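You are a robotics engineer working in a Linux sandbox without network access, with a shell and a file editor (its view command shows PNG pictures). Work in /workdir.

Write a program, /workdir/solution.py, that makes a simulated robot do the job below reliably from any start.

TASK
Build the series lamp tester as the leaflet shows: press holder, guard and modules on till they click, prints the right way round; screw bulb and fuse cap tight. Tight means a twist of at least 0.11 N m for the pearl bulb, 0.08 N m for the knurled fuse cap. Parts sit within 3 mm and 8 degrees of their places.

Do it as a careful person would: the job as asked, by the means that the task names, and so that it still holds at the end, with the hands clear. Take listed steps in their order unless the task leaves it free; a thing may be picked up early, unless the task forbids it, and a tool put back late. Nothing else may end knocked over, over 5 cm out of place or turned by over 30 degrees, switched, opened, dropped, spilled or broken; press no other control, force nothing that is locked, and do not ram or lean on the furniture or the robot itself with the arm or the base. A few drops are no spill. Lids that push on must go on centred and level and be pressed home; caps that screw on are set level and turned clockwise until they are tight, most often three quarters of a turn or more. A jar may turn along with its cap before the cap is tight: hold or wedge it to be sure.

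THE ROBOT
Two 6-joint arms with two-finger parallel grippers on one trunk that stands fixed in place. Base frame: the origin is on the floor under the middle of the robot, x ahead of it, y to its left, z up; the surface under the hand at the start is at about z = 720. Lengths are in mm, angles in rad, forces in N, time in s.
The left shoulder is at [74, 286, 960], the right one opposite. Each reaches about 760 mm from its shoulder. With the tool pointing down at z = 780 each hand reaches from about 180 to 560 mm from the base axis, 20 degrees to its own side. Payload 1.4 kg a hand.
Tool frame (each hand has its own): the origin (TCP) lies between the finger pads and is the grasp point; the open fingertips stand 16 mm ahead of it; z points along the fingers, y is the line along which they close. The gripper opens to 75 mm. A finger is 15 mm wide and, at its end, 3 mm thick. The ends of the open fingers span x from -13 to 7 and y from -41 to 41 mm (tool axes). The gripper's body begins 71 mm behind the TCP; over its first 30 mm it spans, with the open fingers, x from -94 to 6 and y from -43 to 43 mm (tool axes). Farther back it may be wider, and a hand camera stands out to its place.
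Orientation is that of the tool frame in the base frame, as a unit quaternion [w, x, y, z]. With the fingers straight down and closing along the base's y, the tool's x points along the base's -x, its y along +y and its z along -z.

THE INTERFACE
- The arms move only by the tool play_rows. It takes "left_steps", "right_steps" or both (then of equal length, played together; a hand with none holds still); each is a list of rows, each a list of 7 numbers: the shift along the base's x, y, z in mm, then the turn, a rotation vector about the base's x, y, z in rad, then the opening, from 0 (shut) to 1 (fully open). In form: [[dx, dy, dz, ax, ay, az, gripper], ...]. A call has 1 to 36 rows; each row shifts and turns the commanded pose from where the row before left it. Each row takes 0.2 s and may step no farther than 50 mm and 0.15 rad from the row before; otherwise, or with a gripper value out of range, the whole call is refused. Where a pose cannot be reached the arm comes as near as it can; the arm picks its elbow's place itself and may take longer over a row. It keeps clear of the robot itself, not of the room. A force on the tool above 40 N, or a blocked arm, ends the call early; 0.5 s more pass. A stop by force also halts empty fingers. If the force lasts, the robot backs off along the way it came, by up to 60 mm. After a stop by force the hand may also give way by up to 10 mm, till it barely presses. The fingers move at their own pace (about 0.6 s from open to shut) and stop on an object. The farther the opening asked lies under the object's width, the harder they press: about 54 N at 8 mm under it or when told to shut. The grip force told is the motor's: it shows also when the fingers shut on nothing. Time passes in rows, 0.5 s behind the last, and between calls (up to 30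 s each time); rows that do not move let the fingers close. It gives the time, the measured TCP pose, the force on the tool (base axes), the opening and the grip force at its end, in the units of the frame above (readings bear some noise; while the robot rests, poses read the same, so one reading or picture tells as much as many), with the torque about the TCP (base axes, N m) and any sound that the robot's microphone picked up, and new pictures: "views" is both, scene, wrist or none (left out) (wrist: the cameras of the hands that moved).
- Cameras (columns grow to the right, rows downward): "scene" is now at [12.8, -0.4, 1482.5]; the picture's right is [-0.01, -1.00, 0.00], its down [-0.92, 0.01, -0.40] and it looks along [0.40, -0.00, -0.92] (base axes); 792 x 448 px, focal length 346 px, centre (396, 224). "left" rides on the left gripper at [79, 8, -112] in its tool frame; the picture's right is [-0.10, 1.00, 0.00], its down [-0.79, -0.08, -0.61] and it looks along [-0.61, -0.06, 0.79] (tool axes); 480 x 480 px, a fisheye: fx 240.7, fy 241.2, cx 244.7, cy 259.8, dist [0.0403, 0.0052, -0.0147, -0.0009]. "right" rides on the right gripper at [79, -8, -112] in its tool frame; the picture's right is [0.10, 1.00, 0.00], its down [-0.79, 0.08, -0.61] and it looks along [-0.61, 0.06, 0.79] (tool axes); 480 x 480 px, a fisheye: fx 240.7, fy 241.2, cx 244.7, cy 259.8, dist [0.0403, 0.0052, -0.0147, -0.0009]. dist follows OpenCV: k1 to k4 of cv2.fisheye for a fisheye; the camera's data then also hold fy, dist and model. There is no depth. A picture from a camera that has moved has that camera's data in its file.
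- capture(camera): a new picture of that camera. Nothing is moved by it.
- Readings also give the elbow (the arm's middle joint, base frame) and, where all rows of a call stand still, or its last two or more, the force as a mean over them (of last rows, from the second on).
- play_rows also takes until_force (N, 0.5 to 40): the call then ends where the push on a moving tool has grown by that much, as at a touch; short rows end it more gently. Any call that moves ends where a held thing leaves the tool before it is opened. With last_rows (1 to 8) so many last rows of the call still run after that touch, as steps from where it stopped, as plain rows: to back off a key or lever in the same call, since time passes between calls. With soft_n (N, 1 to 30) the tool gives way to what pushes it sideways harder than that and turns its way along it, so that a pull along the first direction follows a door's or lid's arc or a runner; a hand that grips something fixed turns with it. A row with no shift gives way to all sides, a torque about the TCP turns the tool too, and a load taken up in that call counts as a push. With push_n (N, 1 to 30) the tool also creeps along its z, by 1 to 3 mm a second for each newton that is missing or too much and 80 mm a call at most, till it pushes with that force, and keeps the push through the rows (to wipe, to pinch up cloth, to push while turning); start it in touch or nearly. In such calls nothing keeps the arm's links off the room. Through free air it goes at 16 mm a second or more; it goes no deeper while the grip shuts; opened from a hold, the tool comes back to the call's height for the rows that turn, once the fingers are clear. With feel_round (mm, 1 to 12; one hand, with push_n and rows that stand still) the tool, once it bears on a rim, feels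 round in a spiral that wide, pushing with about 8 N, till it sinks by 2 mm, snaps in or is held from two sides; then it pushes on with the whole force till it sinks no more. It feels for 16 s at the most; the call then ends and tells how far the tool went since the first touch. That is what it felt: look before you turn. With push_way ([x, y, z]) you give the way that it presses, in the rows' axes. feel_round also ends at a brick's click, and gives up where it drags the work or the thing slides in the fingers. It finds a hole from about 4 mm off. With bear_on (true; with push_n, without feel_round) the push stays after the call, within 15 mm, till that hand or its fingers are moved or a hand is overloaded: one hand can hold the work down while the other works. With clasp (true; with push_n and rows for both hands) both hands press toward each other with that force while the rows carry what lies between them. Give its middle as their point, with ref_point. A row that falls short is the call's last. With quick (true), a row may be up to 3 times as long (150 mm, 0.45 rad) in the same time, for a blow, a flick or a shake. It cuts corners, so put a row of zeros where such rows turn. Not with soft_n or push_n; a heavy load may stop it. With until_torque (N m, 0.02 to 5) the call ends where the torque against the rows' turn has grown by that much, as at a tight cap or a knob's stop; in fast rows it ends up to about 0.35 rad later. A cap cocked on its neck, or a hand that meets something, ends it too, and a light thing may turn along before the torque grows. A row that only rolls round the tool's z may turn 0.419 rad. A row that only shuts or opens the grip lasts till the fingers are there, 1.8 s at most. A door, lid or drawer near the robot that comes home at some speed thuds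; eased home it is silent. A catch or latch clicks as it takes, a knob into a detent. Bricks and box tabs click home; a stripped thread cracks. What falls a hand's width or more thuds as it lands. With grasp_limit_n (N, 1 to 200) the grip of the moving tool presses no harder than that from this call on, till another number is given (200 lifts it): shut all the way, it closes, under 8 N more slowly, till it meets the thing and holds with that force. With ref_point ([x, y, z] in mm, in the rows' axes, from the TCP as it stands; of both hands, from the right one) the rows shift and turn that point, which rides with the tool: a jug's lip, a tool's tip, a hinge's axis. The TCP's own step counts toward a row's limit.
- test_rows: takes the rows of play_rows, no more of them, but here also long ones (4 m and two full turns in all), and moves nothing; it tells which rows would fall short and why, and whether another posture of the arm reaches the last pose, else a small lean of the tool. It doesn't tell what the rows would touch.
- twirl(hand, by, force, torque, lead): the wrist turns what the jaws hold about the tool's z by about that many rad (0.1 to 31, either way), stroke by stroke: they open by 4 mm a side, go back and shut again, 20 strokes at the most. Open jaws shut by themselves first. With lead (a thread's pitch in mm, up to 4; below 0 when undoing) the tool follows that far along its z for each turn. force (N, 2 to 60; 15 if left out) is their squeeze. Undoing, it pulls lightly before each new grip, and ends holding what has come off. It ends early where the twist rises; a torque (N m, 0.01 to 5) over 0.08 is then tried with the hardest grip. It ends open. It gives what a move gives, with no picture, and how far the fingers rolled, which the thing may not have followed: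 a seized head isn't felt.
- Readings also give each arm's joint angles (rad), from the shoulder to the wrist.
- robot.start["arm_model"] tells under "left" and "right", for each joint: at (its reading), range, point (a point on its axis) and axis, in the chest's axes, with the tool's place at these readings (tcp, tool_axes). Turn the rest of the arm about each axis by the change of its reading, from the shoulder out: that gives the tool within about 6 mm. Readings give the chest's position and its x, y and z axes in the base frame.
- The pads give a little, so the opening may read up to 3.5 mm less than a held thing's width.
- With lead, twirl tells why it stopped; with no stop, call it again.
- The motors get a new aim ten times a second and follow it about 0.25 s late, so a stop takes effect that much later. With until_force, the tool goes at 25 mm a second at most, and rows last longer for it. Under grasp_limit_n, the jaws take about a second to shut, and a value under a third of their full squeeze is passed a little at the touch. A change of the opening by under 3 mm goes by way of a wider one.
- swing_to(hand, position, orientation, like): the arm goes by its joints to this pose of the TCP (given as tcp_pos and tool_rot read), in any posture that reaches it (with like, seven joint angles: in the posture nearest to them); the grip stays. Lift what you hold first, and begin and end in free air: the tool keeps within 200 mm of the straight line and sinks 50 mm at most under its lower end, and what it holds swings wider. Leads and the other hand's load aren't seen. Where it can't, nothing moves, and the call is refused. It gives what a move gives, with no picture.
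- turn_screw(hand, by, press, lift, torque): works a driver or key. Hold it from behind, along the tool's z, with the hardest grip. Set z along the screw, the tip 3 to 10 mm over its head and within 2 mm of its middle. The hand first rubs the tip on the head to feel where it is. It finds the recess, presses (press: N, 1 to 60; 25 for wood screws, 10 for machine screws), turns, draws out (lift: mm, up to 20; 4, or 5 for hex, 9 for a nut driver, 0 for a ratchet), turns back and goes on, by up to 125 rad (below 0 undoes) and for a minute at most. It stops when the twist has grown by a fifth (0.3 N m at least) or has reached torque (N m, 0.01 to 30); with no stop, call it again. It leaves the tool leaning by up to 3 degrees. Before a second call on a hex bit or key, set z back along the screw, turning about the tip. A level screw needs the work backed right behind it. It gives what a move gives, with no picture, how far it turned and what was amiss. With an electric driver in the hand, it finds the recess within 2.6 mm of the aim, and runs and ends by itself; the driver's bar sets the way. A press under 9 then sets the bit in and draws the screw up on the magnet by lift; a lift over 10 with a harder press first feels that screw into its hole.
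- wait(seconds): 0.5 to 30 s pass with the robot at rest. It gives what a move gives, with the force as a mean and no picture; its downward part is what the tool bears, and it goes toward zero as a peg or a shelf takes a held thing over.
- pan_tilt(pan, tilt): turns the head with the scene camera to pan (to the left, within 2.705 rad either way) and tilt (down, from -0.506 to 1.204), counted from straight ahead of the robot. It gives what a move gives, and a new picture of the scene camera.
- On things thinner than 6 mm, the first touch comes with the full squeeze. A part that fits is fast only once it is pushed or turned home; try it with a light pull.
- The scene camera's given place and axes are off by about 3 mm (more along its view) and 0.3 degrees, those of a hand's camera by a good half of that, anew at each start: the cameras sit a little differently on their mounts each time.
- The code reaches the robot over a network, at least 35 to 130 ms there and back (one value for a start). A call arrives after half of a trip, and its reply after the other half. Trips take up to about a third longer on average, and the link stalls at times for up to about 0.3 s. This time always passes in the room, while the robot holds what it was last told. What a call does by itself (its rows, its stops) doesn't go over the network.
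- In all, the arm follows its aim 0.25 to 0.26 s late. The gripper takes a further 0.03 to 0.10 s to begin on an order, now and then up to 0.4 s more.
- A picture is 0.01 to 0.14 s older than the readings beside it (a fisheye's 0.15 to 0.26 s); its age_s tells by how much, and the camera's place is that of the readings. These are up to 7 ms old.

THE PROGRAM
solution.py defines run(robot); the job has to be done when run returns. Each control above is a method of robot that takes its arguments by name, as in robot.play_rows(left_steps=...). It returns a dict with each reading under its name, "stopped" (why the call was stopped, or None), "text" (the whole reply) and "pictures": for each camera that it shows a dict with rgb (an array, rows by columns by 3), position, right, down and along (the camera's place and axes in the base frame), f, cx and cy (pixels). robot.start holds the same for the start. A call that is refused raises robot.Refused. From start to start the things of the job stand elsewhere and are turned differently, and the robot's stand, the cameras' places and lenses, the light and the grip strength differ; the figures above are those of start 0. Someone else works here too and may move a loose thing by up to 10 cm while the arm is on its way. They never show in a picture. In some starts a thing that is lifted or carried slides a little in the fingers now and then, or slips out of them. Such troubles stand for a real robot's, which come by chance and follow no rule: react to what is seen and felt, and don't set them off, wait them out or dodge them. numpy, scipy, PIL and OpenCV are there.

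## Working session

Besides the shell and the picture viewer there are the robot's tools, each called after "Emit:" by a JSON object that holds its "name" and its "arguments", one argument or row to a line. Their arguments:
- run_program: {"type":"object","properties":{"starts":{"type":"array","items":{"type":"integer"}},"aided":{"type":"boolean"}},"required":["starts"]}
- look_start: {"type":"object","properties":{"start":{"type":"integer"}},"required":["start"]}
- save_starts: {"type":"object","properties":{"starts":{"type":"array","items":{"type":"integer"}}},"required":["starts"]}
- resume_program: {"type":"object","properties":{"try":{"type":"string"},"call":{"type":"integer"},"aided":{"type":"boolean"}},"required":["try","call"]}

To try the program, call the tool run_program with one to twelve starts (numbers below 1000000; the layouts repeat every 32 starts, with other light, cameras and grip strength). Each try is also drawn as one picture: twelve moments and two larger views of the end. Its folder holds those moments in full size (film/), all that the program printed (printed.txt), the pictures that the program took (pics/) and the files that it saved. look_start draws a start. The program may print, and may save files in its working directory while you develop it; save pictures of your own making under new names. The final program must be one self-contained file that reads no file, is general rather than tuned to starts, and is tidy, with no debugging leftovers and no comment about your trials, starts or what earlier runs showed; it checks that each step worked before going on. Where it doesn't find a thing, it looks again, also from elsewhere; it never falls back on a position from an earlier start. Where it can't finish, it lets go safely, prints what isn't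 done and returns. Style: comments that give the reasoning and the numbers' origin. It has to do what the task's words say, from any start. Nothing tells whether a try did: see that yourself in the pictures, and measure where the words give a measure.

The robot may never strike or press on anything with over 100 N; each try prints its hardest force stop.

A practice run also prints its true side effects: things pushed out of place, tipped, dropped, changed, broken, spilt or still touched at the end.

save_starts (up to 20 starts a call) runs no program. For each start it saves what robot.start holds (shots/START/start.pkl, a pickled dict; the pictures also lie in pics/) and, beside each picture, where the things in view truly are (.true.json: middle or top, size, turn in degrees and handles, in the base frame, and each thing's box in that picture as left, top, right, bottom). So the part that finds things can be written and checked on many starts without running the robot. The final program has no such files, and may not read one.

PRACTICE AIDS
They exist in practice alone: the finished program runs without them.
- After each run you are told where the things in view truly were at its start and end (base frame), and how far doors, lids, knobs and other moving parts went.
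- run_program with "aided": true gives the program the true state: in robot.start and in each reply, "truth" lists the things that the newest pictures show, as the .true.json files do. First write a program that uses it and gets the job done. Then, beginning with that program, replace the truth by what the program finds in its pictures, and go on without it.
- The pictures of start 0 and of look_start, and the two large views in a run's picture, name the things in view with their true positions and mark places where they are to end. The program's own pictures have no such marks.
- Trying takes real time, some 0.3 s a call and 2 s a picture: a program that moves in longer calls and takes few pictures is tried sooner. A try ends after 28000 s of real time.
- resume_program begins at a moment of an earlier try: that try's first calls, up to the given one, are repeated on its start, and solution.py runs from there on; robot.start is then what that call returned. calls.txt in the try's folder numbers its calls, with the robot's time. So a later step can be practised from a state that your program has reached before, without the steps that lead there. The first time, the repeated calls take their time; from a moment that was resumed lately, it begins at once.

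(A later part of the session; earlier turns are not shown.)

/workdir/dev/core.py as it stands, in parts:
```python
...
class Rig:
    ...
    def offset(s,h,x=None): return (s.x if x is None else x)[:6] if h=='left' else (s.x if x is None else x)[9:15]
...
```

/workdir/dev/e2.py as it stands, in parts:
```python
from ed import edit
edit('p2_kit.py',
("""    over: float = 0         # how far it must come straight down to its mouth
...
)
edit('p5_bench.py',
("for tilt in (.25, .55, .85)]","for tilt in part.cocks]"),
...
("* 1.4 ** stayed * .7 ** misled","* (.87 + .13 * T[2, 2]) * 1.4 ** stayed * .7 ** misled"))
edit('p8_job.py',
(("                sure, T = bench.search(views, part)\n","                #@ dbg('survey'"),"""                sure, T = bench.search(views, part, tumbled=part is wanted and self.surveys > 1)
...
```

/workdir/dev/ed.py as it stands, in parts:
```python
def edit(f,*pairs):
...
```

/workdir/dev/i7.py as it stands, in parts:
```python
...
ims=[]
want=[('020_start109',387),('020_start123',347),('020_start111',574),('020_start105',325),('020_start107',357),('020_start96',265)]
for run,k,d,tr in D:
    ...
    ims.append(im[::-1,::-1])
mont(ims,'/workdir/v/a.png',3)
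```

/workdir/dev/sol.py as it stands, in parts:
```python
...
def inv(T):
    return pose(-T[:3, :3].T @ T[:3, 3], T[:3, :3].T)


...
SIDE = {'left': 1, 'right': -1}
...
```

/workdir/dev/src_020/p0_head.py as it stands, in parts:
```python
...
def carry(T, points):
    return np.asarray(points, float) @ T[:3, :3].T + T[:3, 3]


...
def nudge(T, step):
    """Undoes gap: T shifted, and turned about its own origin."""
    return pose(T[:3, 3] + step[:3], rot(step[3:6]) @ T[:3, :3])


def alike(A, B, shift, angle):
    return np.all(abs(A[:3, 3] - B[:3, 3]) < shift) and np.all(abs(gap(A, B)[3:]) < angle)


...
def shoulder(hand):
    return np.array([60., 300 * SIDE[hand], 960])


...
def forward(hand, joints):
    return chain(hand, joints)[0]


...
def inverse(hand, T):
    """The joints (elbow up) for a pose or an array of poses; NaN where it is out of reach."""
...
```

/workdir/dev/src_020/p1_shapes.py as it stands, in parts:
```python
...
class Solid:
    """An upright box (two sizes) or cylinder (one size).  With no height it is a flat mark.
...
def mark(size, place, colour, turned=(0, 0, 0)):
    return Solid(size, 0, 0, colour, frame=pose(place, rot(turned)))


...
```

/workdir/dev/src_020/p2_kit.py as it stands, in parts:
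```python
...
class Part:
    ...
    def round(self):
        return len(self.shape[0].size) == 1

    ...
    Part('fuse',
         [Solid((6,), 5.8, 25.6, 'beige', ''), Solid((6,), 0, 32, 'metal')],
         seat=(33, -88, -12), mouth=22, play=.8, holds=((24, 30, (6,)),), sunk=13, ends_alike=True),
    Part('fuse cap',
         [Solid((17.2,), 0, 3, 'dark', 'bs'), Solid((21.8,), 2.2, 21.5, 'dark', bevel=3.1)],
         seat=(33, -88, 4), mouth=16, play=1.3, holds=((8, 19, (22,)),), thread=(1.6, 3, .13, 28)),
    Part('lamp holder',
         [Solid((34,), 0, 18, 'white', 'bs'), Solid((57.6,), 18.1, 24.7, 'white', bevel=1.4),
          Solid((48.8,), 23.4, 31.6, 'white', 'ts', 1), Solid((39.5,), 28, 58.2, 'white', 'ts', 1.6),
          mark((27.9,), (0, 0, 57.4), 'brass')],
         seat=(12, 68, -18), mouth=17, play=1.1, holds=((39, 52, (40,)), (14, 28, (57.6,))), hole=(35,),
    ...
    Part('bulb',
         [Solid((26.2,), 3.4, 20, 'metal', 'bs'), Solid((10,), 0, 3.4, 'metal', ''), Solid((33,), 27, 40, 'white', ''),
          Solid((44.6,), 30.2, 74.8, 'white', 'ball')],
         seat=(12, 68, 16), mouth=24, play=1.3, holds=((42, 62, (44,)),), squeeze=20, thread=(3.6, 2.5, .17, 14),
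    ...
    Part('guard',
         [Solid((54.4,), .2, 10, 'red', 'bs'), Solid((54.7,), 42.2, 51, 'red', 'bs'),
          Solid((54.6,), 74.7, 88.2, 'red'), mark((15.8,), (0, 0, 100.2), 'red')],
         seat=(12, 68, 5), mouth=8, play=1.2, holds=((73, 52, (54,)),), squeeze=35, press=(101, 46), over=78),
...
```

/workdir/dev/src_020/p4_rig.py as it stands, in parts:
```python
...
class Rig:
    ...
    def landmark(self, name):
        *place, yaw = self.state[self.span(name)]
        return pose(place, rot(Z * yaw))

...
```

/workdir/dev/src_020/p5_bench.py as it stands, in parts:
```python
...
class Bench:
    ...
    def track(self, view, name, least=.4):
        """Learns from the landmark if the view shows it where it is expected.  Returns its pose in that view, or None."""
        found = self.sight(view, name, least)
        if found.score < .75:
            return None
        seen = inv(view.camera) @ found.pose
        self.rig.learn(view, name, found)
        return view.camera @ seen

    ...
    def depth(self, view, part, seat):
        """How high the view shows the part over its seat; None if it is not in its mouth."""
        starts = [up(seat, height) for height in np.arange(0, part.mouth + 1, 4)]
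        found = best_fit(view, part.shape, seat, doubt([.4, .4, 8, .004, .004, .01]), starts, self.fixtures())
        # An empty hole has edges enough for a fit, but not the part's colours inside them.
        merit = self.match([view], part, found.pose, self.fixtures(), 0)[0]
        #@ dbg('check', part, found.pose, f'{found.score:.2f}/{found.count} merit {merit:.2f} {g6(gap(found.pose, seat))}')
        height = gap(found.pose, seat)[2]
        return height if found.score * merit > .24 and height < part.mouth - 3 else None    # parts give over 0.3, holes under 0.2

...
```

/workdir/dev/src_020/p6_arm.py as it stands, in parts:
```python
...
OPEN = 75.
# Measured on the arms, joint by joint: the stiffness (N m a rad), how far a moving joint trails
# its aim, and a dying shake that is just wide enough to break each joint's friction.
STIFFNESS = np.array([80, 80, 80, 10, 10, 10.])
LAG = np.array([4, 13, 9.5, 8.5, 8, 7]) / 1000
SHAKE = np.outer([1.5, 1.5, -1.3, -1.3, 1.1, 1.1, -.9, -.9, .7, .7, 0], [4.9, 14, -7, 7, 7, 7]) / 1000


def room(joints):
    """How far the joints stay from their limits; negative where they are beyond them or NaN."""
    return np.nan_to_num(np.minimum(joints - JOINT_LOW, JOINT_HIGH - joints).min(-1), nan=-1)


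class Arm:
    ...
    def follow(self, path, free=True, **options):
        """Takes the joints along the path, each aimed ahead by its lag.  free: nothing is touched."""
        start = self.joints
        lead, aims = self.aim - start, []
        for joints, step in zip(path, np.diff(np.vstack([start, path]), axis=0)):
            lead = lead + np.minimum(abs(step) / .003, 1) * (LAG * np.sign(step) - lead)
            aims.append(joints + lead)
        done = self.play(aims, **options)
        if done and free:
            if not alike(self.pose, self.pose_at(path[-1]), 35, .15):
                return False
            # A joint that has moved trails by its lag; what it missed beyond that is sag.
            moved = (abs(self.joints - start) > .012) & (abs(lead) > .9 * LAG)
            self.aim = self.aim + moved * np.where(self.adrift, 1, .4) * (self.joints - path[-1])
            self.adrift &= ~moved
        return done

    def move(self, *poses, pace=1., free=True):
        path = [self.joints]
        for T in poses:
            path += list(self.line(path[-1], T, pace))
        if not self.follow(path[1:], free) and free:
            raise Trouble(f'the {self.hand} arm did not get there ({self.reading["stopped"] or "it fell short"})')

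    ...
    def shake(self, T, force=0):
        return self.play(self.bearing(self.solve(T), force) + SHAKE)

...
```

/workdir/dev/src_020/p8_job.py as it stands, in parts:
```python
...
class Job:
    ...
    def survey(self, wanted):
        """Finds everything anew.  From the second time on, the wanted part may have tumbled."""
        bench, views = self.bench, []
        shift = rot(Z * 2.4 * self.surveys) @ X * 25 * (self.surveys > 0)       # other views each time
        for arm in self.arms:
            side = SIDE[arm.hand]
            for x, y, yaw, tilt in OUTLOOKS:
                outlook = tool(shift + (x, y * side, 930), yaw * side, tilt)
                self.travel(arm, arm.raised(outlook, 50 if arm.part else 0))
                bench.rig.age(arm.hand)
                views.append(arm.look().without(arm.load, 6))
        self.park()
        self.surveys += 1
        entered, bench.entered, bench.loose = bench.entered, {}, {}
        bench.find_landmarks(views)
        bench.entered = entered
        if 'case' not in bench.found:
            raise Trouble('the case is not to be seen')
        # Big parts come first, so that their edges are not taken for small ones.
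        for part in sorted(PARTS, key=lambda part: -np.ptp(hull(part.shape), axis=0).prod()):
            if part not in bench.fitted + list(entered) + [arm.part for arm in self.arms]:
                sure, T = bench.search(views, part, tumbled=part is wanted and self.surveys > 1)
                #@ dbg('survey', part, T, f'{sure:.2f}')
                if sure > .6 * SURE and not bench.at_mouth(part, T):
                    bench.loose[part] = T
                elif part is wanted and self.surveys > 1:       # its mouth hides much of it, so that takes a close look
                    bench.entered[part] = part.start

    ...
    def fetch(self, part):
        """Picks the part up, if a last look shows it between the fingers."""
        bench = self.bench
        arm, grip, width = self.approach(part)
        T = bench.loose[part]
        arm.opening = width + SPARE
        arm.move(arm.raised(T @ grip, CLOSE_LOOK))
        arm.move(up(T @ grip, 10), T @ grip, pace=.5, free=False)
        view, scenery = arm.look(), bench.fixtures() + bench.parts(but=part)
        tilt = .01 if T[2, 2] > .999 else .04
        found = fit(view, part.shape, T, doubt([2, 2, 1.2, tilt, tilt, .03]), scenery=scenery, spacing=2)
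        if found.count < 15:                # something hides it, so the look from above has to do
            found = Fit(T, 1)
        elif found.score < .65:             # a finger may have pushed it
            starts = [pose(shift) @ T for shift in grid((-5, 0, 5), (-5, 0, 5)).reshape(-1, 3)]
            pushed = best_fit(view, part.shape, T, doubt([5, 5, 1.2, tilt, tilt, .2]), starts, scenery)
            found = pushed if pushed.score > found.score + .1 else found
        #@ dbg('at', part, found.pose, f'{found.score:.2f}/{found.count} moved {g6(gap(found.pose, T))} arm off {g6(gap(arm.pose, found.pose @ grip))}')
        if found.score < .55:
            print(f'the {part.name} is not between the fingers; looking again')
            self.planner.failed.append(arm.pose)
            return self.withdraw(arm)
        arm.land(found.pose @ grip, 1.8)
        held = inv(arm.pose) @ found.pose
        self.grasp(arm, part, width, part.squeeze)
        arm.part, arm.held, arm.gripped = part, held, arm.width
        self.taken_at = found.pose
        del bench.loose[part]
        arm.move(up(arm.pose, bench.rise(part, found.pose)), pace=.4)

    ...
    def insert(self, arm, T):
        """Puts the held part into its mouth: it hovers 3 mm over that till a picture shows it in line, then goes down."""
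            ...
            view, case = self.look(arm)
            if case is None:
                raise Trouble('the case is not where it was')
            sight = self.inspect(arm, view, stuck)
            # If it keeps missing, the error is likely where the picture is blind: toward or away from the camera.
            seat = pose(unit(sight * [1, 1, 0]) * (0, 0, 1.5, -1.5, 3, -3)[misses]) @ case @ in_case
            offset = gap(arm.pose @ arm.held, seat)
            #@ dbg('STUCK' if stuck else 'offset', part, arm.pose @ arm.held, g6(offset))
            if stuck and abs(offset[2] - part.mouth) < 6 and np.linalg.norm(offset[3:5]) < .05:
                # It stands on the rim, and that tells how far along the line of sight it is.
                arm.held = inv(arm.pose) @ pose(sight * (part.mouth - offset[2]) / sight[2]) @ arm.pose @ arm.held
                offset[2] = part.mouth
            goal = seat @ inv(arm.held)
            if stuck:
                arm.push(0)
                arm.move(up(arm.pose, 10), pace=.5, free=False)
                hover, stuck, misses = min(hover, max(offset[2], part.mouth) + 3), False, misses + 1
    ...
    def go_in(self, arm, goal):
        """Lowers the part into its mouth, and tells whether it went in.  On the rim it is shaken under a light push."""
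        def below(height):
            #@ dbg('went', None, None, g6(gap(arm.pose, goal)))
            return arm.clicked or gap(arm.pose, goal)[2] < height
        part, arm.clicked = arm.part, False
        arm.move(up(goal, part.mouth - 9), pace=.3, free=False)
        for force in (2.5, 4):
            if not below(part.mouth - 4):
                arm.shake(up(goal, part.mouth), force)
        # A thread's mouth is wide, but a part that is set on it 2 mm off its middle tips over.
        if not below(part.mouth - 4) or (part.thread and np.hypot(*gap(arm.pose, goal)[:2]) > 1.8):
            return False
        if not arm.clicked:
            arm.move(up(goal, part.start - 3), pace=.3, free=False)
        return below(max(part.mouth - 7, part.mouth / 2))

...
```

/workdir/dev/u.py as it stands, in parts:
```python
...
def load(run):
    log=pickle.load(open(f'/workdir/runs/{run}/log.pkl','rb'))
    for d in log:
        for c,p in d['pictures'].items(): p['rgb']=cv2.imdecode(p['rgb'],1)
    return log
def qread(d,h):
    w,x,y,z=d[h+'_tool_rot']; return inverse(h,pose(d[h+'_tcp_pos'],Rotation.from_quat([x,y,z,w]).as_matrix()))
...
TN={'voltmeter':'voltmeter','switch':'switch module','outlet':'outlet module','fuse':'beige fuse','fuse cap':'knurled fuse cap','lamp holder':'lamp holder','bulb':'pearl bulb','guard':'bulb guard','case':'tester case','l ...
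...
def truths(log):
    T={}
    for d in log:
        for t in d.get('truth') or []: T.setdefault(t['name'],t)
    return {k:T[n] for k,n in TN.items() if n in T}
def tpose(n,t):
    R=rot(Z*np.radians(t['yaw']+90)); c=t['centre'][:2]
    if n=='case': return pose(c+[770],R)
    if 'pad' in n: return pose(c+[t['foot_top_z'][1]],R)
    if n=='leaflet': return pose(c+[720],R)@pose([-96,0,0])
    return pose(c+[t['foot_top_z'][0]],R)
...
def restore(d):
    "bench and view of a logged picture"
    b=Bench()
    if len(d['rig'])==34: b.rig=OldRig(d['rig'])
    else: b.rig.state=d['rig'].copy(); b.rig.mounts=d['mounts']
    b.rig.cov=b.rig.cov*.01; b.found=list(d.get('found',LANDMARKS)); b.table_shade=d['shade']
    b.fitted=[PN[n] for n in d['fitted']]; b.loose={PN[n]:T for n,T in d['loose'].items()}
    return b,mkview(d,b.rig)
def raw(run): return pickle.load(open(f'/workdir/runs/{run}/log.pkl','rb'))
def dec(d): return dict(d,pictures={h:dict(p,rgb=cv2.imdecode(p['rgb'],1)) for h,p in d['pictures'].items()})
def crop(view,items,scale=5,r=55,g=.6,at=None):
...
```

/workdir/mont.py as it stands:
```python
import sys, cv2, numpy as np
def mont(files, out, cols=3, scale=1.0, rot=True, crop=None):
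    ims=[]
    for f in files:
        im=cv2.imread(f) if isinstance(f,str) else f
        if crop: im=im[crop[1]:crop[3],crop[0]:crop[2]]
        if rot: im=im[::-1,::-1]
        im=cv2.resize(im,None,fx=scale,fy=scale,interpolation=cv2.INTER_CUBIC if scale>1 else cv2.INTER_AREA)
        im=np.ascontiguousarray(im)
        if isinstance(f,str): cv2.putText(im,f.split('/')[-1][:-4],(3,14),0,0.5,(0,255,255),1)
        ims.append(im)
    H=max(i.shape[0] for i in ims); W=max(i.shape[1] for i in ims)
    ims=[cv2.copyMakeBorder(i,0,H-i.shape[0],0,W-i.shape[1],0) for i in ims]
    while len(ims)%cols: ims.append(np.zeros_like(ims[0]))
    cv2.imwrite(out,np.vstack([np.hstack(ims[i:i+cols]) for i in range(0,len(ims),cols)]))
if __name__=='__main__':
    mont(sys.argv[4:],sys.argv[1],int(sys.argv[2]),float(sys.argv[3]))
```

```bash
cd /workdir; cat dev/j1.py; sed -n 1,60p dev/u.py
```

```text
from u import *
import re
R=[]
for f in sorted(glob.glob('/workdir/runs/020_*/log.pkl')+glob.glob('/workdir/runs/019_*/log.pkl')):
    run=f.split('/')[-2]; log=raw(run); seen=set()
    for l in open(f.replace('log.pkl','dbg.txt')):
        m=re.match(r'(\d+) t\d+ went +\[(.*?)\] \[(.*?)\]',l)
        if not m: continue
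        k=int(m[1]); d=log[k]
        if k in seen or log[k-1]['tag']!='insert' or not d['held']: continue
        seen.add(k); g=np.r_[np.fromstring(m[2],sep=' '),np.radians(np.fromstring(m[3],sep=' '))]; h=d['hand']; p=PN[d['held'][h][0]]
        if g[2]>p.mouth-3 or p.over or any('snap' in n for n in d['notes']): continue
        q=qread(d,h); q0=qread(log[k-1],h); e=g-[0,0,p.mouth-9,0,0,0]; dq=np.linalg.solve(jacobian(h,q),e)
        shaken=len(log[k-2]['kw'][h+'_steps'])==12
        R.append(np.r_[q[1:4],(q-dq-q0)*1000,dq*1000,e[:3]])
        print(run[4:],k,p.name[:9].ljust(9),h[0],int(shaken),q[1:4].round(1),'step',((q-dq-q0)*1000).round().astype(int),'err',(dq*1000).round().astype(int),e[:3].round(1))
R=np.array(R); print(R.mean(0),R.std(0),sep='\n')
import sys,pickle,glob,time; sys.path.insert(0,'/workdir')
from mont import mont
from sol import *
np.set_printoptions(linewidth=200,suppress=True,precision=2)
def load(run):
    log=pickle.load(open(f'/workdir/runs/{run}/log.pkl','rb'))
    for d in log:
        for c,p in d['pictures'].items(): p['rgb']=cv2.imdecode(p['rgb'],1)
    return log
def qread(d,h):
    w,x,y,z=d[h+'_tool_rot']; return inverse(h,pose(d[h+'_tcp_pos'],Rotation.from_quat([x,y,z,w]).as_matrix()))
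def mkview(d,rig,h=None):
    h=h or d['hand']; return View(d['pictures'][h],h,qread(d,h),max(14,d[h+'_grip_width']),rig)
TN={'voltmeter':'voltmeter','switch':'switch module','outlet':'outlet module','fuse':'beige fuse','fuse cap':'knurled fuse cap','lamp holder':'lamp holder','bulb':'pearl bulb','guard':'bulb guard','case':'tester case','left pad':'lamp parts pad','right pad':'module pad','leaflet':'lamp tester leaflet'}
PN={p.name:p for p in PARTS}
def truths(log):
    T={}
    for d in log:
        for t in d.get('truth') or []: T.setdefault(t['name'],t)
    return {k:T[n] for k,n in TN.items() if n in T}
def tpose(n,t):
    R=rot(Z*np.radians(t['yaw']+90)); c=t['centre'][:2]
    if n=='case': return pose(c+[770],R)
    if 'pad' in n: return pose(c+[t['foot_top_z'][1]],R)
    if n=='leaflet': return pose(c+[720],R)@pose([-96,0,0])
    return pose(c+[t['foot_top_z'][0]],R)
def fmt(g): return f"{g[:3].round(1)} {np.degrees(g[3:]).round(1)}"
def draw(view,items,scale=2,box=None,g=.7):
    im=cv2.resize((255*(view.lens['rgb'][...,::-1]/255.)**g).astype(np.uint8),None,fx=scale,fy=scale,interpolation=cv2.INTER_CUBIC)
    for shape,T in items:
        p=view.edges(shape,T)[1]
        for q,m in zip(p,view.sees(p)):
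            if np.all(abs(q)<2000): cv2.circle(im,tuple(int(a) for a in np.round(((q+.5)*scale-.5)*16)),10,(0,255,255) if m else (255,0,0),-1,cv2.LINE_AA,4)
    if box:
        c=np.round((p.min(0)+p.max(0))/2*scale).astype(int); r=int(box*scale)
        im=cv2.copyMakeBorder(im,r,r,r,r,0)[max(0,c[1]):max(0,c[1])+2*r,max(0,c[0]):max(0,c[0])+2*r]
    return im
SURVEYS=sorted(p.split('/')[-1] for p in glob.glob('/workdir/runs/014_*'))+['013_start%d'%k for k in (7,8,10,11,13,24)]
def survey(run):
    log=load(run); rig=Rig()
    L=[d for d in log if d['tag']=='survey' and d['hand'] in d['pictures']]
    if run<'014': keep=L
    else: keep=[d for d,e in zip(L,L[1:]+[None]) if e is None or e['hand']!=d['hand'] or np.linalg.norm(np.subtract(e[e['hand']+'_tcp_pos'],d[d['hand']+'_tcp_pos']))>30]
    return rig,[mkview(d,rig) for d in keep],truths(log)

class OldRig(Rig):
    def __init__(s,old):
        super().__init__(); s.old=old; s.state[28:]=old[18:]; s.mounts={h:mount(h)@pose(old[9*i+6:9*i+9]) for i,h in enumerate(SIDE)}
        for i in (0,1): s.state[14*i:14*i+14]=np.r_[old[9*i:9*i+6],np.zeros(8)]
def restore(d):
    "bench and view of a logged picture"
    b=Bench()
    if len(d['rig'])==34: b.rig=OldRig(d['rig'])
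    else: b.rig.state=d['rig'].copy(); b.rig.mounts=d['mounts']
    b.rig.cov=b.rig.cov*.01; b.found=list(d.get('found',LANDMARKS)); b.table_shade=d['shade']
    b.fitted=[PN[n] for n in d['fitted']]; b.loose={PN[n]:T for n,T in d['loose'].items()}
    return b,mkview(d,b.rig)
def raw(run): return pickle.load(open(f'/workdir/runs/{run}/log.pkl','rb'))
def dec(d): return dict(d,pictures={h:dict(p,rgb=cv2.imdecode(p['rgb'],1)) for h,p in d['pictures'].items()})
def crop(view,items,scale=5,r=55,g=.6,at=None):
```

```bash
cd /workdir/dev; export OPENBLAS_NUM_THREADS=1; cat > j2.py <<'EOF'
from u import *
R=[]
for f in sorted(glob.glob('/workdir/runs/020_*/log.pkl')):
    run=f.split('/')[-2]; log=raw(run)
    q={h:qread(log[0],h) for h in SIDE}; C={h:forward(h,q[h]) for h in SIDE}; last={h:None for h in SIDE}
    for d in log[1:]:
        h=d['hand']; rows=np.array(d['kw'][h+'_steps']); Q=[inverse(h,C[h])]
        for r in rows: C[h]=nudge(C[h],r[:6]); Q.append(inverse(h,C[h]))
        Q=np.array(Q); qm=qread(d,h)
        if d['stopped']: C[h]=forward(h,qm); last[h]=None; continue
        if abs(rows[:,:6]).sum()==0: continue
        # play operator: state of each joint within a band of 25 mrad
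        dirs=[]
        for j in range(6):
            w=[.008,.03,.015,.015,.015,.015][j]; s=0.
            for st in np.diff(Q[:,j]): s=np.clip(s+st/w,-1,1)
            dirs.append(s)
        shaken=len(rows)==12 and abs(Q[-1]-Q[0]).max()<.05
        free=d['tag'] not in('go_in','press_home','screw','press','let_go','set_down')
        e=(qm-Q[-1])*1000; T=forward(h,qm); reach=np.hypot(*(T[:3,3]-shoulder(h))[:2])
        cur=dict(e=e,dirs=np.array(dirs)*(not shaken),reach=reach,q=qm,shaken=shaken,run=run,h=h,speed=abs(np.diff(Q,axis=0)[-2])*1000 if len(Q)>2 else np.zeros(6),tag=d['tag'])
        if free: R.append((last[h],cur))
        last[h]=cur if free else None
pickle.dump(R,open('/tmp/j2.pkl','wb'))
for j in range(6):
    print('joint',j)
    for lo,hi in((150,330),(330,420),(420,500),(500,570),(570,800)):
        s=''
        for name,sel in(('+',lambda c:c['dirs'][j]>.99),('-',lambda c:c['dirs'][j]<-.99),('shake',lambda c:c['shaken'])):
            e=np.array([c['e'][j] for _,c in R if lo<c['reach']<hi and sel(c)])
            if len(e)>3: s+=f' {name}: {np.median(e):6.1f} sd {1.48*np.median(abs(e-np.median(e))):4.1f} n{len(e):4d}'
        print('  ',lo,hi,s)
EOF
timeout 300 python3 j2.py
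```

```text
joint 0
   150 330  +:   -3.9 sd  3.5 n  90 -:    2.1 sd  4.0 n  80 shake:    0.6 sd  2.5 n   6
   330 420  +:   -5.8 sd  2.8 n  52 -:    3.4 sd  3.8 n  52 shake:   -1.2 sd  3.4 n  18
   420 500  +:   -3.8 sd  2.2 n  70 -:    3.2 sd  3.0 n  65 shake:   -1.1 sd  4.9 n 160
   500 570  +:   -5.8 sd  2.3 n  53 -:    3.0 sd  2.9 n  55 shake:   -0.8 sd  1.9 n 440
   570 800  +:   -4.0 sd  2.9 n  24 -:    3.4 sd  2.9 n  19 shake:   -0.9 sd  2.3 n 174
joint 1
   150 330  +:  -10.6 sd  6.0 n  69 -:   12.3 sd  6.0 n  54 shake:    1.8 sd  3.1 n   6
   330 420  +:  -13.4 sd  5.4 n  53 -:   13.5 sd  5.4 n 101 shake:   -1.4 sd  2.8 n  18
   420 500  +:  -13.1 sd  6.6 n 135 -:   15.7 sd  5.6 n  31 shake:    2.1 sd  6.1 n 160
   500 570  +:  -15.4 sd  8.4 n 115 -:   19.5 sd  6.7 n  29 shake:    2.9 sd  7.2 n 440
   570 800  +:  -17.3 sd  7.5 n  51 -:   20.7 sd  6.6 n  19 shake:    2.8 sd  9.0 n 174
joint 2
   150 330  +:   -8.0 sd  6.6 n  37 -:    8.7 sd  7.3 n 141 shake:   -2.8 sd  9.1 n   6
   330 420  +:   -6.4 sd  8.7 n 104 -:   14.3 sd  5.8 n  59 shake:    5.7 sd  4.5 n  18
   420 500  +:   -4.3 sd  8.9 n  51 -:   12.9 sd 15.8 n 136 shake:    3.7 sd  9.8 n 160
   500 570  +:   -6.0 sd 13.2 n 111 -:    7.2 sd 17.5 n 169 shake:   -2.1 sd 11.7 n 440
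   570 800  +:    0.5 sd 23.1 n  53 -:   12.6 sd 18.7 n  53 shake:    7.0 sd 17.4 n 174
joint 3
   150 330  +:   -4.0 sd  7.5 n 122 -:    8.6 sd  8.8 n  74 shake:    2.7 sd  8.9 n   6
   330 420  +:   -6.8 sd  6.9 n 106 -:    5.5 sd  6.6 n  50 shake:   -2.9 sd  6.0 n  18
   420 500  +:   -7.1 sd  7.8 n 124 -:    5.3 sd  8.3 n  58 shake:   -2.2 sd  5.9 n 160
   500 570  +:   -1.1 sd 12.6 n 143 -:   10.6 sd 11.7 n 120 shake:    9.6 sd  9.1 n 440
   570 800  +:   -5.2 sd 12.5 n  43 -:    5.9 sd 11.0 n  63 shake:    0.3 sd 12.1 n 174
joint 4
   150 330  +:   -1.9 sd  4.7 n  57 -:    6.2 sd  3.6 n  71 shake:   -0.6 sd  1.5 n   6
   330 420  +:   -3.1 sd  4.8 n  51 -:    7.4 sd  5.0 n  49 shake:    0.8 sd  6.0 n  18
   420 500  +:   -5.8 sd  4.2 n  67 -:    6.1 sd  3.8 n  74 shake:    1.0 sd  3.2 n 160
   500 570  +:   -5.6 sd  3.7 n  74 -:    5.5 sd  5.3 n  84 shake:   -0.1 sd  3.2 n 440
   570 800  +:   -5.4 sd  4.3 n  26 -:    8.9 sd  3.0 n  23 shake:    2.6 sd  4.8 n 174
joint 5
   150 330  +:   -3.5 sd  6.2 n  73 -:    7.8 sd  5.1 n  96 shake:    1.1 sd  2.9 n   6
   330 420  +:   -5.7 sd  4.3 n  54 -:   11.8 sd  6.0 n  61 shake:    1.1 sd  5.8 n  18
   420 500  +:   -4.4 sd  4.7 n  55 -:    7.7 sd  4.5 n  76 shake:    1.2 sd  4.0 n 160
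   500 570  +:   -4.9 sd  3.5 n  54 -:    7.8 sd  4.9 n  56 shake:    1.4 sd  2.9 n 440
   570 800  +:   -2.7 sd  6.3 n  22 -:    8.0 sd  5.4 n  25 shake:    3.0 sd  3.8 n 174
```

```bash
cd /workdir/dev; export OPENBLAS_NUM_THREADS=1; cat > j3.py <<'EOF'
from u import *
R=pickle.load(open('/tmp/j2.pkl','rb'))
for j in range(5):
    print('joint',j)
    for lo,hi in((330,500),(500,540),(540,570),(570,800)):
        P=[(a,b) for a,b in R if a and a['shaken'] and b['shaken'] and lo<b['reach']<hi]
        dq=np.array([(b['q'][j]-a['q'][j])*1000 for a,b in P]); de=np.array([b['e'][j]-a['e'][j] for a,b in P]); dc=dq-de
        P2=[(a,b) for a,b in R if a and not a['shaken'] and b['shaken'] and lo<b['reach']<hi and abs(a['dirs'][j])>.99]
        d2=np.array([(b['e'][j]-a['e'][j])*a['dirs'][j] for a,b in P2])
        print('  ',lo,hi,'n',len(P),'cmd sd',dc.std().round(1),'slope',np.polyfit(dc,dq,1)[0].round(2),'resid',de.std().round(1),'stuck',np.mean(abs(dq)<.4).round(2),'| first shake gain',d2.mean().round(1),d2.std().round(1),len(d2))
EOF
timeout 300 python3 j3.py
```

```text
joint 0
   330 500 n 130 cmd sd 1.6 slope 0.99 resid 1.3 stuck 0.19 | first shake gain 1.8 2.3 4
   500 540 n 256 cmd sd 3.1 slope 0.98 resid 1.3 stuck 0.16 | first shake gain 3.9 2.1 11
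   540 570 n 80 cmd sd 0.9 slope 1.19 resid 1.3 stuck 0.14 | first shake gain 1.8 1.5 3
   570 800 n 138 cmd sd 1.2 slope 1.06 resid 1.3 stuck 0.17 | first shake gain 2.8 1.1 5
joint 1
   330 500 n 130 cmd sd 4.3 slope 1.0 resid 3.7 stuck 0.05 | first shake gain 17.0 3.8 37
   500 540 n 256 cmd sd 3.6 slope 1.15 resid 3.4 stuck 0.09 | first shake gain 17.4 3.9 32
   540 570 n 80 cmd sd 3.8 slope 0.93 resid 3.2 stuck 0.1 | first shake gain 16.0 5.8 11
   570 800 n 138 cmd sd 3.6 slope 0.89 resid 4.2 stuck 0.12 | first shake gain 19.0 6.8 23
joint 2
   330 500 n 130 cmd sd 6.9 slope 1.18 resid 5.9 stuck 0.02 | first shake gain 8.3 7.0 46
   500 540 n 256 cmd sd 6.7 slope 1.35 resid 7.7 stuck 0.04 | first shake gain 9.9 8.6 75
   540 570 n 80 cmd sd 7.3 slope 1.42 resid 8.2 stuck 0.0 | first shake gain 10.6 8.9 20
   570 800 n 138 cmd sd 7.3 slope 1.45 resid 10.4 stuck 0.03 | first shake gain 5.7 13.2 31
joint 3
   330 500 n 130 cmd sd 5.6 slope 1.24 resid 4.8 stuck 0.02 | first shake gain 5.6 5.4 46
   500 540 n 256 cmd sd 5.0 slope 1.34 resid 6.3 stuck 0.03 | first shake gain 6.8 7.1 76
   540 570 n 80 cmd sd 5.6 slope 1.34 resid 5.9 stuck 0.04 | first shake gain 9.1 6.3 21
   570 800 n 138 cmd sd 5.6 slope 1.6 resid 8.1 stuck 0.03 | first shake gain 6.6 9.0 33
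joint 4
   330 500 n 130 cmd sd 2.7 slope 1.13 resid 2.0 stuck 0.17 | first shake gain 8.0 1.8 11
   500 540 n 256 cmd sd 2.3 slope 1.23 resid 2.4 stuck 0.12 | first shake gain 6.8 2.8 30
   540 570 n 80 cmd sd 1.6 slope 1.47 resid 2.3 stuck 0.08 | first shake gain 5.8 2.3 6
   570 800 n 138 cmd sd 1.8 slope 1.38 resid 2.6 stuck 0.11 | first shake gain 7.1 3.7 9
```

```bash
cd /workdir; export OPENBLAS_NUM_THREADS=1; cat dev/ed.py; cat > /tmp/e1.py <<'EOF'
import sys; sys.path.insert(0,'dev')
from ed import edit
edit('p2_kit.py',
 ("[Solid((6,), 5.8, 25.6, 'beige', ''),","[Solid((6,), 6.1, 26, 'beige', ''),"),
 ("[Solid((17.2,), 0, 3, 'dark', 'bs'), Solid((21.8,), 2.2, 21.5, 'dark', bevel=3.1)]","[Solid((17.2,), 0, 3.4, 'dark', 'bs'), Solid((21.9,), 3.4, 21.8, 'dark', bevel=4.1)]"),
 ("""[Solid((34,), 0, 18, 'white', 'bs'), Solid((57.6,), 18.1, 24.7, 'white', bevel=1.4),
          Solid((48.8,), 23.4, 31.6, 'white', 'ts', 1), Solid((39.5,), 28, 58.2, 'white', 'ts', 1.6),
          mark((27.9,), (0, 0, 57.4), 'brass')]""",
  """[Solid((33.3,), .85, 18, 'white', 'bs'), Solid((57.7,), 17.4, 23.5, 'white', bevel=.5),
          Solid((49.1,), 23.4, 29.3, 'white', 'ts', .5), Solid((39.7,), 28, 56, 'white', 'ts'),
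          mark((27.5,), (0, 0, 56), 'brass')]"""),
 ("""[Solid((26.2,), 3.4, 20, 'metal', 'bs'), Solid((10,), 0, 3.4, 'metal', ''), Solid((33,), 27, 40, 'white', ''),
          Solid((44.6,), 30.2, 74.8, 'white', 'ball')]""",
  """[Solid((26.1,), 5.6, 24, 'metal', 'bs', 2.3), Solid((10,), 0, 5.6, 'metal', ''),
          Solid((33,), 27, 40, 'white', ''), Solid((44.6,), 29.3, 73.9, 'white', 'ball')]"""),
 ("""[Solid((54.4,), .2, 10, 'red', 'bs'), Solid((54.7,), 42.2, 51, 'red', 'bs'),
          Solid((54.6,), 74.7, 88.2, 'red'), mark((15.8,), (0, 0, 100.2), 'red')]""",
  """[Solid((54.6,), 0, 10, 'red', 'bs'), Solid((54.6,), 42, 51, 'red', 'bs'),
          Solid((54.6,), 74.4, 87.9, 'red'), mark((15.9,), (0, 0, 99.6), 'red')]"""),
)
edit('p5_bench.py',
 ("if found.score < .75:","if found.score < .65:"),
 ("""        return height if found.score * merit > .24 and height < part.mouth - 3 else None    # parts give over 0.3, holes under 0.2""",
  """        # Parts give over 0.3, holes under 0.2.
        return height if found.score * merit > .24 and -3 < height < part.mouth - 3 else None"""),
)
edit('p6_arm.py',
 ("""# Measured on the arms, joint by joint: the stiffness (N m a rad), how far a moving joint trails
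# its aim, and a dying shake that is just wide enough to break each joint's friction.
STIFFNESS = np.array([80, 80, 80, 10, 10, 10.])
LAG = np.array([4, 13, 9.5, 8.5, 8, 7]) / 1000
""","""# Measured on the arms, joint by joint: the stiffness (N m a rad), and a dying shake that is just
# wide enough to break the joint's friction.
STIFFNESS = np.array([80, 80, 80, 10, 10, 10.])
"""),
 ("""def room(joints):""","""def lag(hand, joints):
    \"\"\"How far each moving joint was measured to trail its aim.  The shoulder's friction grows with the reach.\"\"\"
    reach = np.hypot(*(forward(hand, joints)[:3, 3] - shoulder(hand))[:2])
    return np.array([4, 5.5 + reach / 45, 9.5, 8.5, 8, 7]) / 1000


def room(joints):"""),
 ("""        start = self.joints
        lead, aims = self.aim - start, []""","""        start, trail = self.joints, lag(self.hand, path[-1])
        lead, aims = self.aim - start, []"""),
 ("(LAG * np.sign(step) - lead)","(trail * np.sign(step) - lead)"),
 ("(abs(lead) > .9 * LAG)","(abs(lead) > .9 * trail)"),
)
edit('p8_job.py',
 ("if stuck and abs(offset[2] - part.mouth) < 6 and","if stuck and -4 < offset[2] - part.mouth < 6 and"),
 (("        arm.move(up(goal, part.mouth - 9), pace=.3, free=False)","        return below(max(part.mouth - 7, part.mouth / 2))"),
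 """        arm.move(up(goal, part.mouth - 10), pace=.3, free=False)
        for force in (2.5, 4):
            if not below(part.mouth - 4):
                arm.shake(up(goal, part.mouth), force)
        if not below(part.mouth - 4):
            return False
        if not arm.clicked:
            arm.move(up(goal, part.start - 3), pace=.3, free=False)
        # A thread's mouth is wide, but a part that is left on it 2 mm off its middle tips over.
        for _ in range(4 if part.thread else 0):
            #@ below(0)
            arm.shake(up(goal, part.start), 2)
            if alike(arm.pose @ arm.held, up(goal, part.start) @ arm.held, (1, 1, 3), .1):
                break
"""),
 ("""            bench.loose[part] = T
        elif height < 2 and""","""            bench.loose[part] = T
        elif height < 2 and"""),
)
EOF
python3 /tmp/e1.py; sed -n '/def go_in/,/def press_home/p' src/p8_job.py
```

```text
def edit(f,*pairs):
    p='/workdir/src/'+f; s=open(p).read()
    for a,b in pairs:
        if isinstance(a,tuple):
            i=s.index(a[0]); j=s.index(a[1],i); s=s[:i]+b+s[j:]
        else:
            assert s.count(a)==1,(f,a,s.count(a)); s=s.replace(a,b)
    open(p,'w').write(s)
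    def go_in(self, arm, goal):
        """Lowers the part into its mouth, and tells whether it went in.  On the rim it is shaken under a light push."""
        def below(height):
            #@ dbg('went', None, None, g6(gap(arm.pose, goal)))
            return arm.clicked or gap(arm.pose, goal)[2] < height
        part, arm.clicked = arm.part, False
        arm.move(up(goal, part.mouth - 10), pace=.3, free=False)
        for force in (2.5, 4):
            if not below(part.mouth - 4):
                arm.shake(up(goal, part.mouth), force)
        if not below(part.mouth - 4):
            return False
        if not arm.clicked:
            arm.move(up(goal, part.start - 3), pace=.3, free=False)
        # A thread's mouth is wide, but a part that is left on it 2 mm off its middle tips over.
        for _ in range(4 if part.thread else 0):
            #@ below(0)
            arm.shake(up(goal, part.start), 2)
            if alike(arm.pose @ arm.held, up(goal, part.start) @ arm.held, (1, 1, 3), .1):
                break
        return below(max(part.mouth - 7, part.mouth / 2))

    def press_home(self, arm):
```

```bash
cd /workdir; grep -h -E "(close|at) fuse cap" runs/019_start{66,67,75,85}/dbg.txt runs/020_start115/dbg.txt -H | grep -v -E "/0$" | cut -c1-170 | sed 's/runs.//; s/.dbg.txt//' | awk '{print}' | head -60; sed -n 60,90p dev/u.py; cat dev/n6.py
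```

```text
020_start115:178 t395 close fuse cap 0.37 by its mouth | err [-0.8  1.8  4.2] yaw -126 tilt 14/12
020_start115:180 t404 close fuse cap 0.35 | err [-1.2 -1.   4. ] yaw -142 tilt 14/12
020_start115:182 t416 close fuse cap 0.31 | err [-0.6  3.3  4.2] yaw -130 tilt 14/12
020_start115:185 t424 at fuse cap 0.87/55 moved [ 0.2 -3.5 -1.6] [-0.1  2.4  0.3] arm off [-3.2  1.3 -5.4] [-0.5 -1.4 -0.4] | err [-0.3 -0.2  2.6] yaw -129 t
020_start115:208 t474 close fuse cap 0.38 by its mouth | err [-2.5  1.6  6.6] yaw -141 tilt 14/16
020_start115:210 t481 close fuse cap 0.28 | err [-1.6  0.3  5.7] yaw -153 tilt 14/16
020_start115:212 t492 close fuse cap 0.38 | err [ 5.7  3.3 -3.9] yaw -151 tilt 0/16
020_start115:215 t499 at fuse cap 0.90/51 moved [-3.   0.9  1.3] [-0.2  0.  -0. ] arm off [ 2.1 -1.1 -3.7] [-0.   0.4 -0.1] | err [ 2.7  4.2 -2.6] yaw -151 t
020_start115:235 t537 close fuse cap 0.21 by its mouth | err [-9.8 -2.7 15. ] yaw 175 tilt 90/90
020_start115:237 t545 close fuse cap 0.35 | err [-1.3 -0.1  3.6] yaw 163 tilt 0/90
020_start115:240 t551 at fuse cap 0.69/65 moved [-1.5  1.6  0.1] [-0.1 -0.1 -0. ] arm off [ 0.7 -1.3  2.2] [ 0.2 -0.1 -0.1] | err [-2.8  1.5  3.7] yaw 163 ti
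020_start115:439 t1007 close fuse cap 0.44 | err [-1.4 -0.8  1.9] yaw 179 tilt 0/90
020_start115:442 t1013 at fuse cap 0.73/60 moved [-0.2  1.2  0. ] [-0. -0.  0.] arm off [ 0.  -0.8 -1. ] [0.2 0.1 0.3] | err [-1.5  0.4  1.9] yaw 179 tilt 0/
020_start115:549 t1246 close fuse cap 0.45 | err [-1.4 -0.2  3.8] yaw 179 tilt 0/90
020_start115:552 t1251 at fuse cap 0.73/60 moved [-1.7 -0.1 -0.5] [-0. -0.  0.] arm off [ 0.5  0.4 -0.5] [-0.1 -0.1 -0. ] | err [-3.1 -0.3  3.4] yaw 179 tilt
020_start115:651 t1471 close fuse cap 0.42 | err [-0.   0.2  3.3] yaw -180 tilt 0/90
020_start115:654 t1477 at fuse cap 0.75/59 moved [-1.4  0.4 -0.3] [-0. -0.  0.] arm off [0.6 0.4 0.7] [-0.2 -0.1  0.1] | err [-1.5  0.6  3. ] yaw -180 tilt 0
020_start115:767 t1713 close fuse cap 0.44 | err [-4.   0.6  3.5] yaw 180 tilt 0/90
020_start115:770 t1718 at fuse cap 0.73/59 moved [-0.3 -0.4 -0.2] [-0.  0.  0.] arm off [-0.2  0.7  0.4] [-0.   0.1 -0.2] | err [-4.4  0.2  3.2] yaw 180 tilt
020_start115:884 t1964 close fuse cap 0.44 | err [-0.9 -0.2  3.7] yaw -180 tilt 0/90
020_start115:887 t1968 at fuse cap 0.73/59 moved [-1.3  0.2 -0.5] [ 0. -0.  0.] arm off [ 0.6  0.2 -0.3] [0.  0.1 0.1] | err [-2.3  0.   3.3] yaw -180 tilt 0
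020_start115:993 t2197 close fuse cap 0.45 | err [-0.5  1.1  3.7] yaw 180 tilt 0/90
020_start115:996 t2202 at fuse cap 0.69/59 moved [-1.3  0.1 -0.3] [ 0.1 -0.  -0. ] arm off [ 0.6  0.5 -1.8] [ 0.   0.4 -0.2] | err [-1.7  1.3  3.4] yaw 180 t
def crop(view,items,scale=5,r=55,g=.6,at=None):
    c=view.project(carry(items[0][1],Z*16) if at is None else at); M=np.array([[scale,0,(r-c[0])*scale],[0,scale,(r-c[1])*scale]])
    im=cv2.warpAffine((255*(view.lens['rgb'][...,::-1]/255.)**g).astype(np.uint8),M,(2*r*scale,2*r*scale),flags=cv2.INTER_CUBIC)
    for shape,T in items:
        p=view.edges(shape,T)[1]
        for q,m in zip(p,view.sees(p)):
            if np.all(abs(q)<2000): cv2.circle(im,tuple(int(a) for a in np.round((M@[*q,1])*16)),14,(0,255,255) if m else (255,0,0),-1,cv2.LINE_AA,4)
    return im
"search in all close looks as approach does it"
from u import *
from multiprocessing import Pool
cv2.setNumThreads(1)
D=pickle.load(open('close.pkl','rb'))
def one(i):
    d=D[i]; b,v=restore(dec(d)); p=PN[d['want']]; last=b.loose[p]; C=b.rig.landmark('case')@inv(tpose('case',d['truth']['tester case'])); t=d['truth'][TN[p.name]]
    t0=time.process_time(); sure,T=b.search([v],p,not upright(last),last)
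    tc=carry(C,t['centre']); e=np.linalg.norm(carry(T,p.middle)-tc) if T is not None else 999
    return (p.name,round(sure,2),round(e),round(np.linalg.norm(carry(last,p.middle)-tc)),t['tilt'],T is not None and round(np.degrees(np.arccos(np.clip(T[2,2],-1,1)))),d['run'],d['k'],round(time.process_time()-t0))
if __name__=='__main__':
    R=Pool(2).map(one,range(len(D)),1)
    for p in PARTS:
        print(p.name,sorted(float(r[1]) for r in R if r[0]==p.name and r[2]<9 and r[3]<15 and r[4]<3))
    for r in R:
        if not(r[2]<9 and r[3]<15 and r[4]<3): print('%s sure %s err %s lasterr %s tilt %s/%s %s %s %ss'%r)
```

```bash
cd /workdir/dev; export OPENBLAS_NUM_THREADS=1; cat > v1.py <<'EOF'
from u import *
ims=[]
for run,ks in(('020_start115',(147,150,155,237,240,439,442,243)),('020_start96',(152,155,160,176))):
    log=raw(run)
    for k in ks:
        d=log[k]
        while not d['pictures']: k+=1; d=log[k]
        b,v=restore(dec(d)); t=[t for t in d['truth'] if t['name']==TN['fuse cap']]; c=truths(log)['case']
        C=b.rig.landmark('case')@inv(tpose('case',c))
        at=carry(C,t[0]['centre'])
        im=crop(v,[],scale=4,r=40,g=.4,at=at); cv2.putText(im,f"{run[-3:]} {k} tilt {t[0]['tilt']}",(4,16),0,.55,(0,0,255),1); ims.append(im)
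cv2.imwrite('/workdir/v/a.png',np.vstack([np.hstack(ims[i:i+4]) for i in(0,4,8)]))
EOF
python3 v1.py
```

```text
(no output)
```

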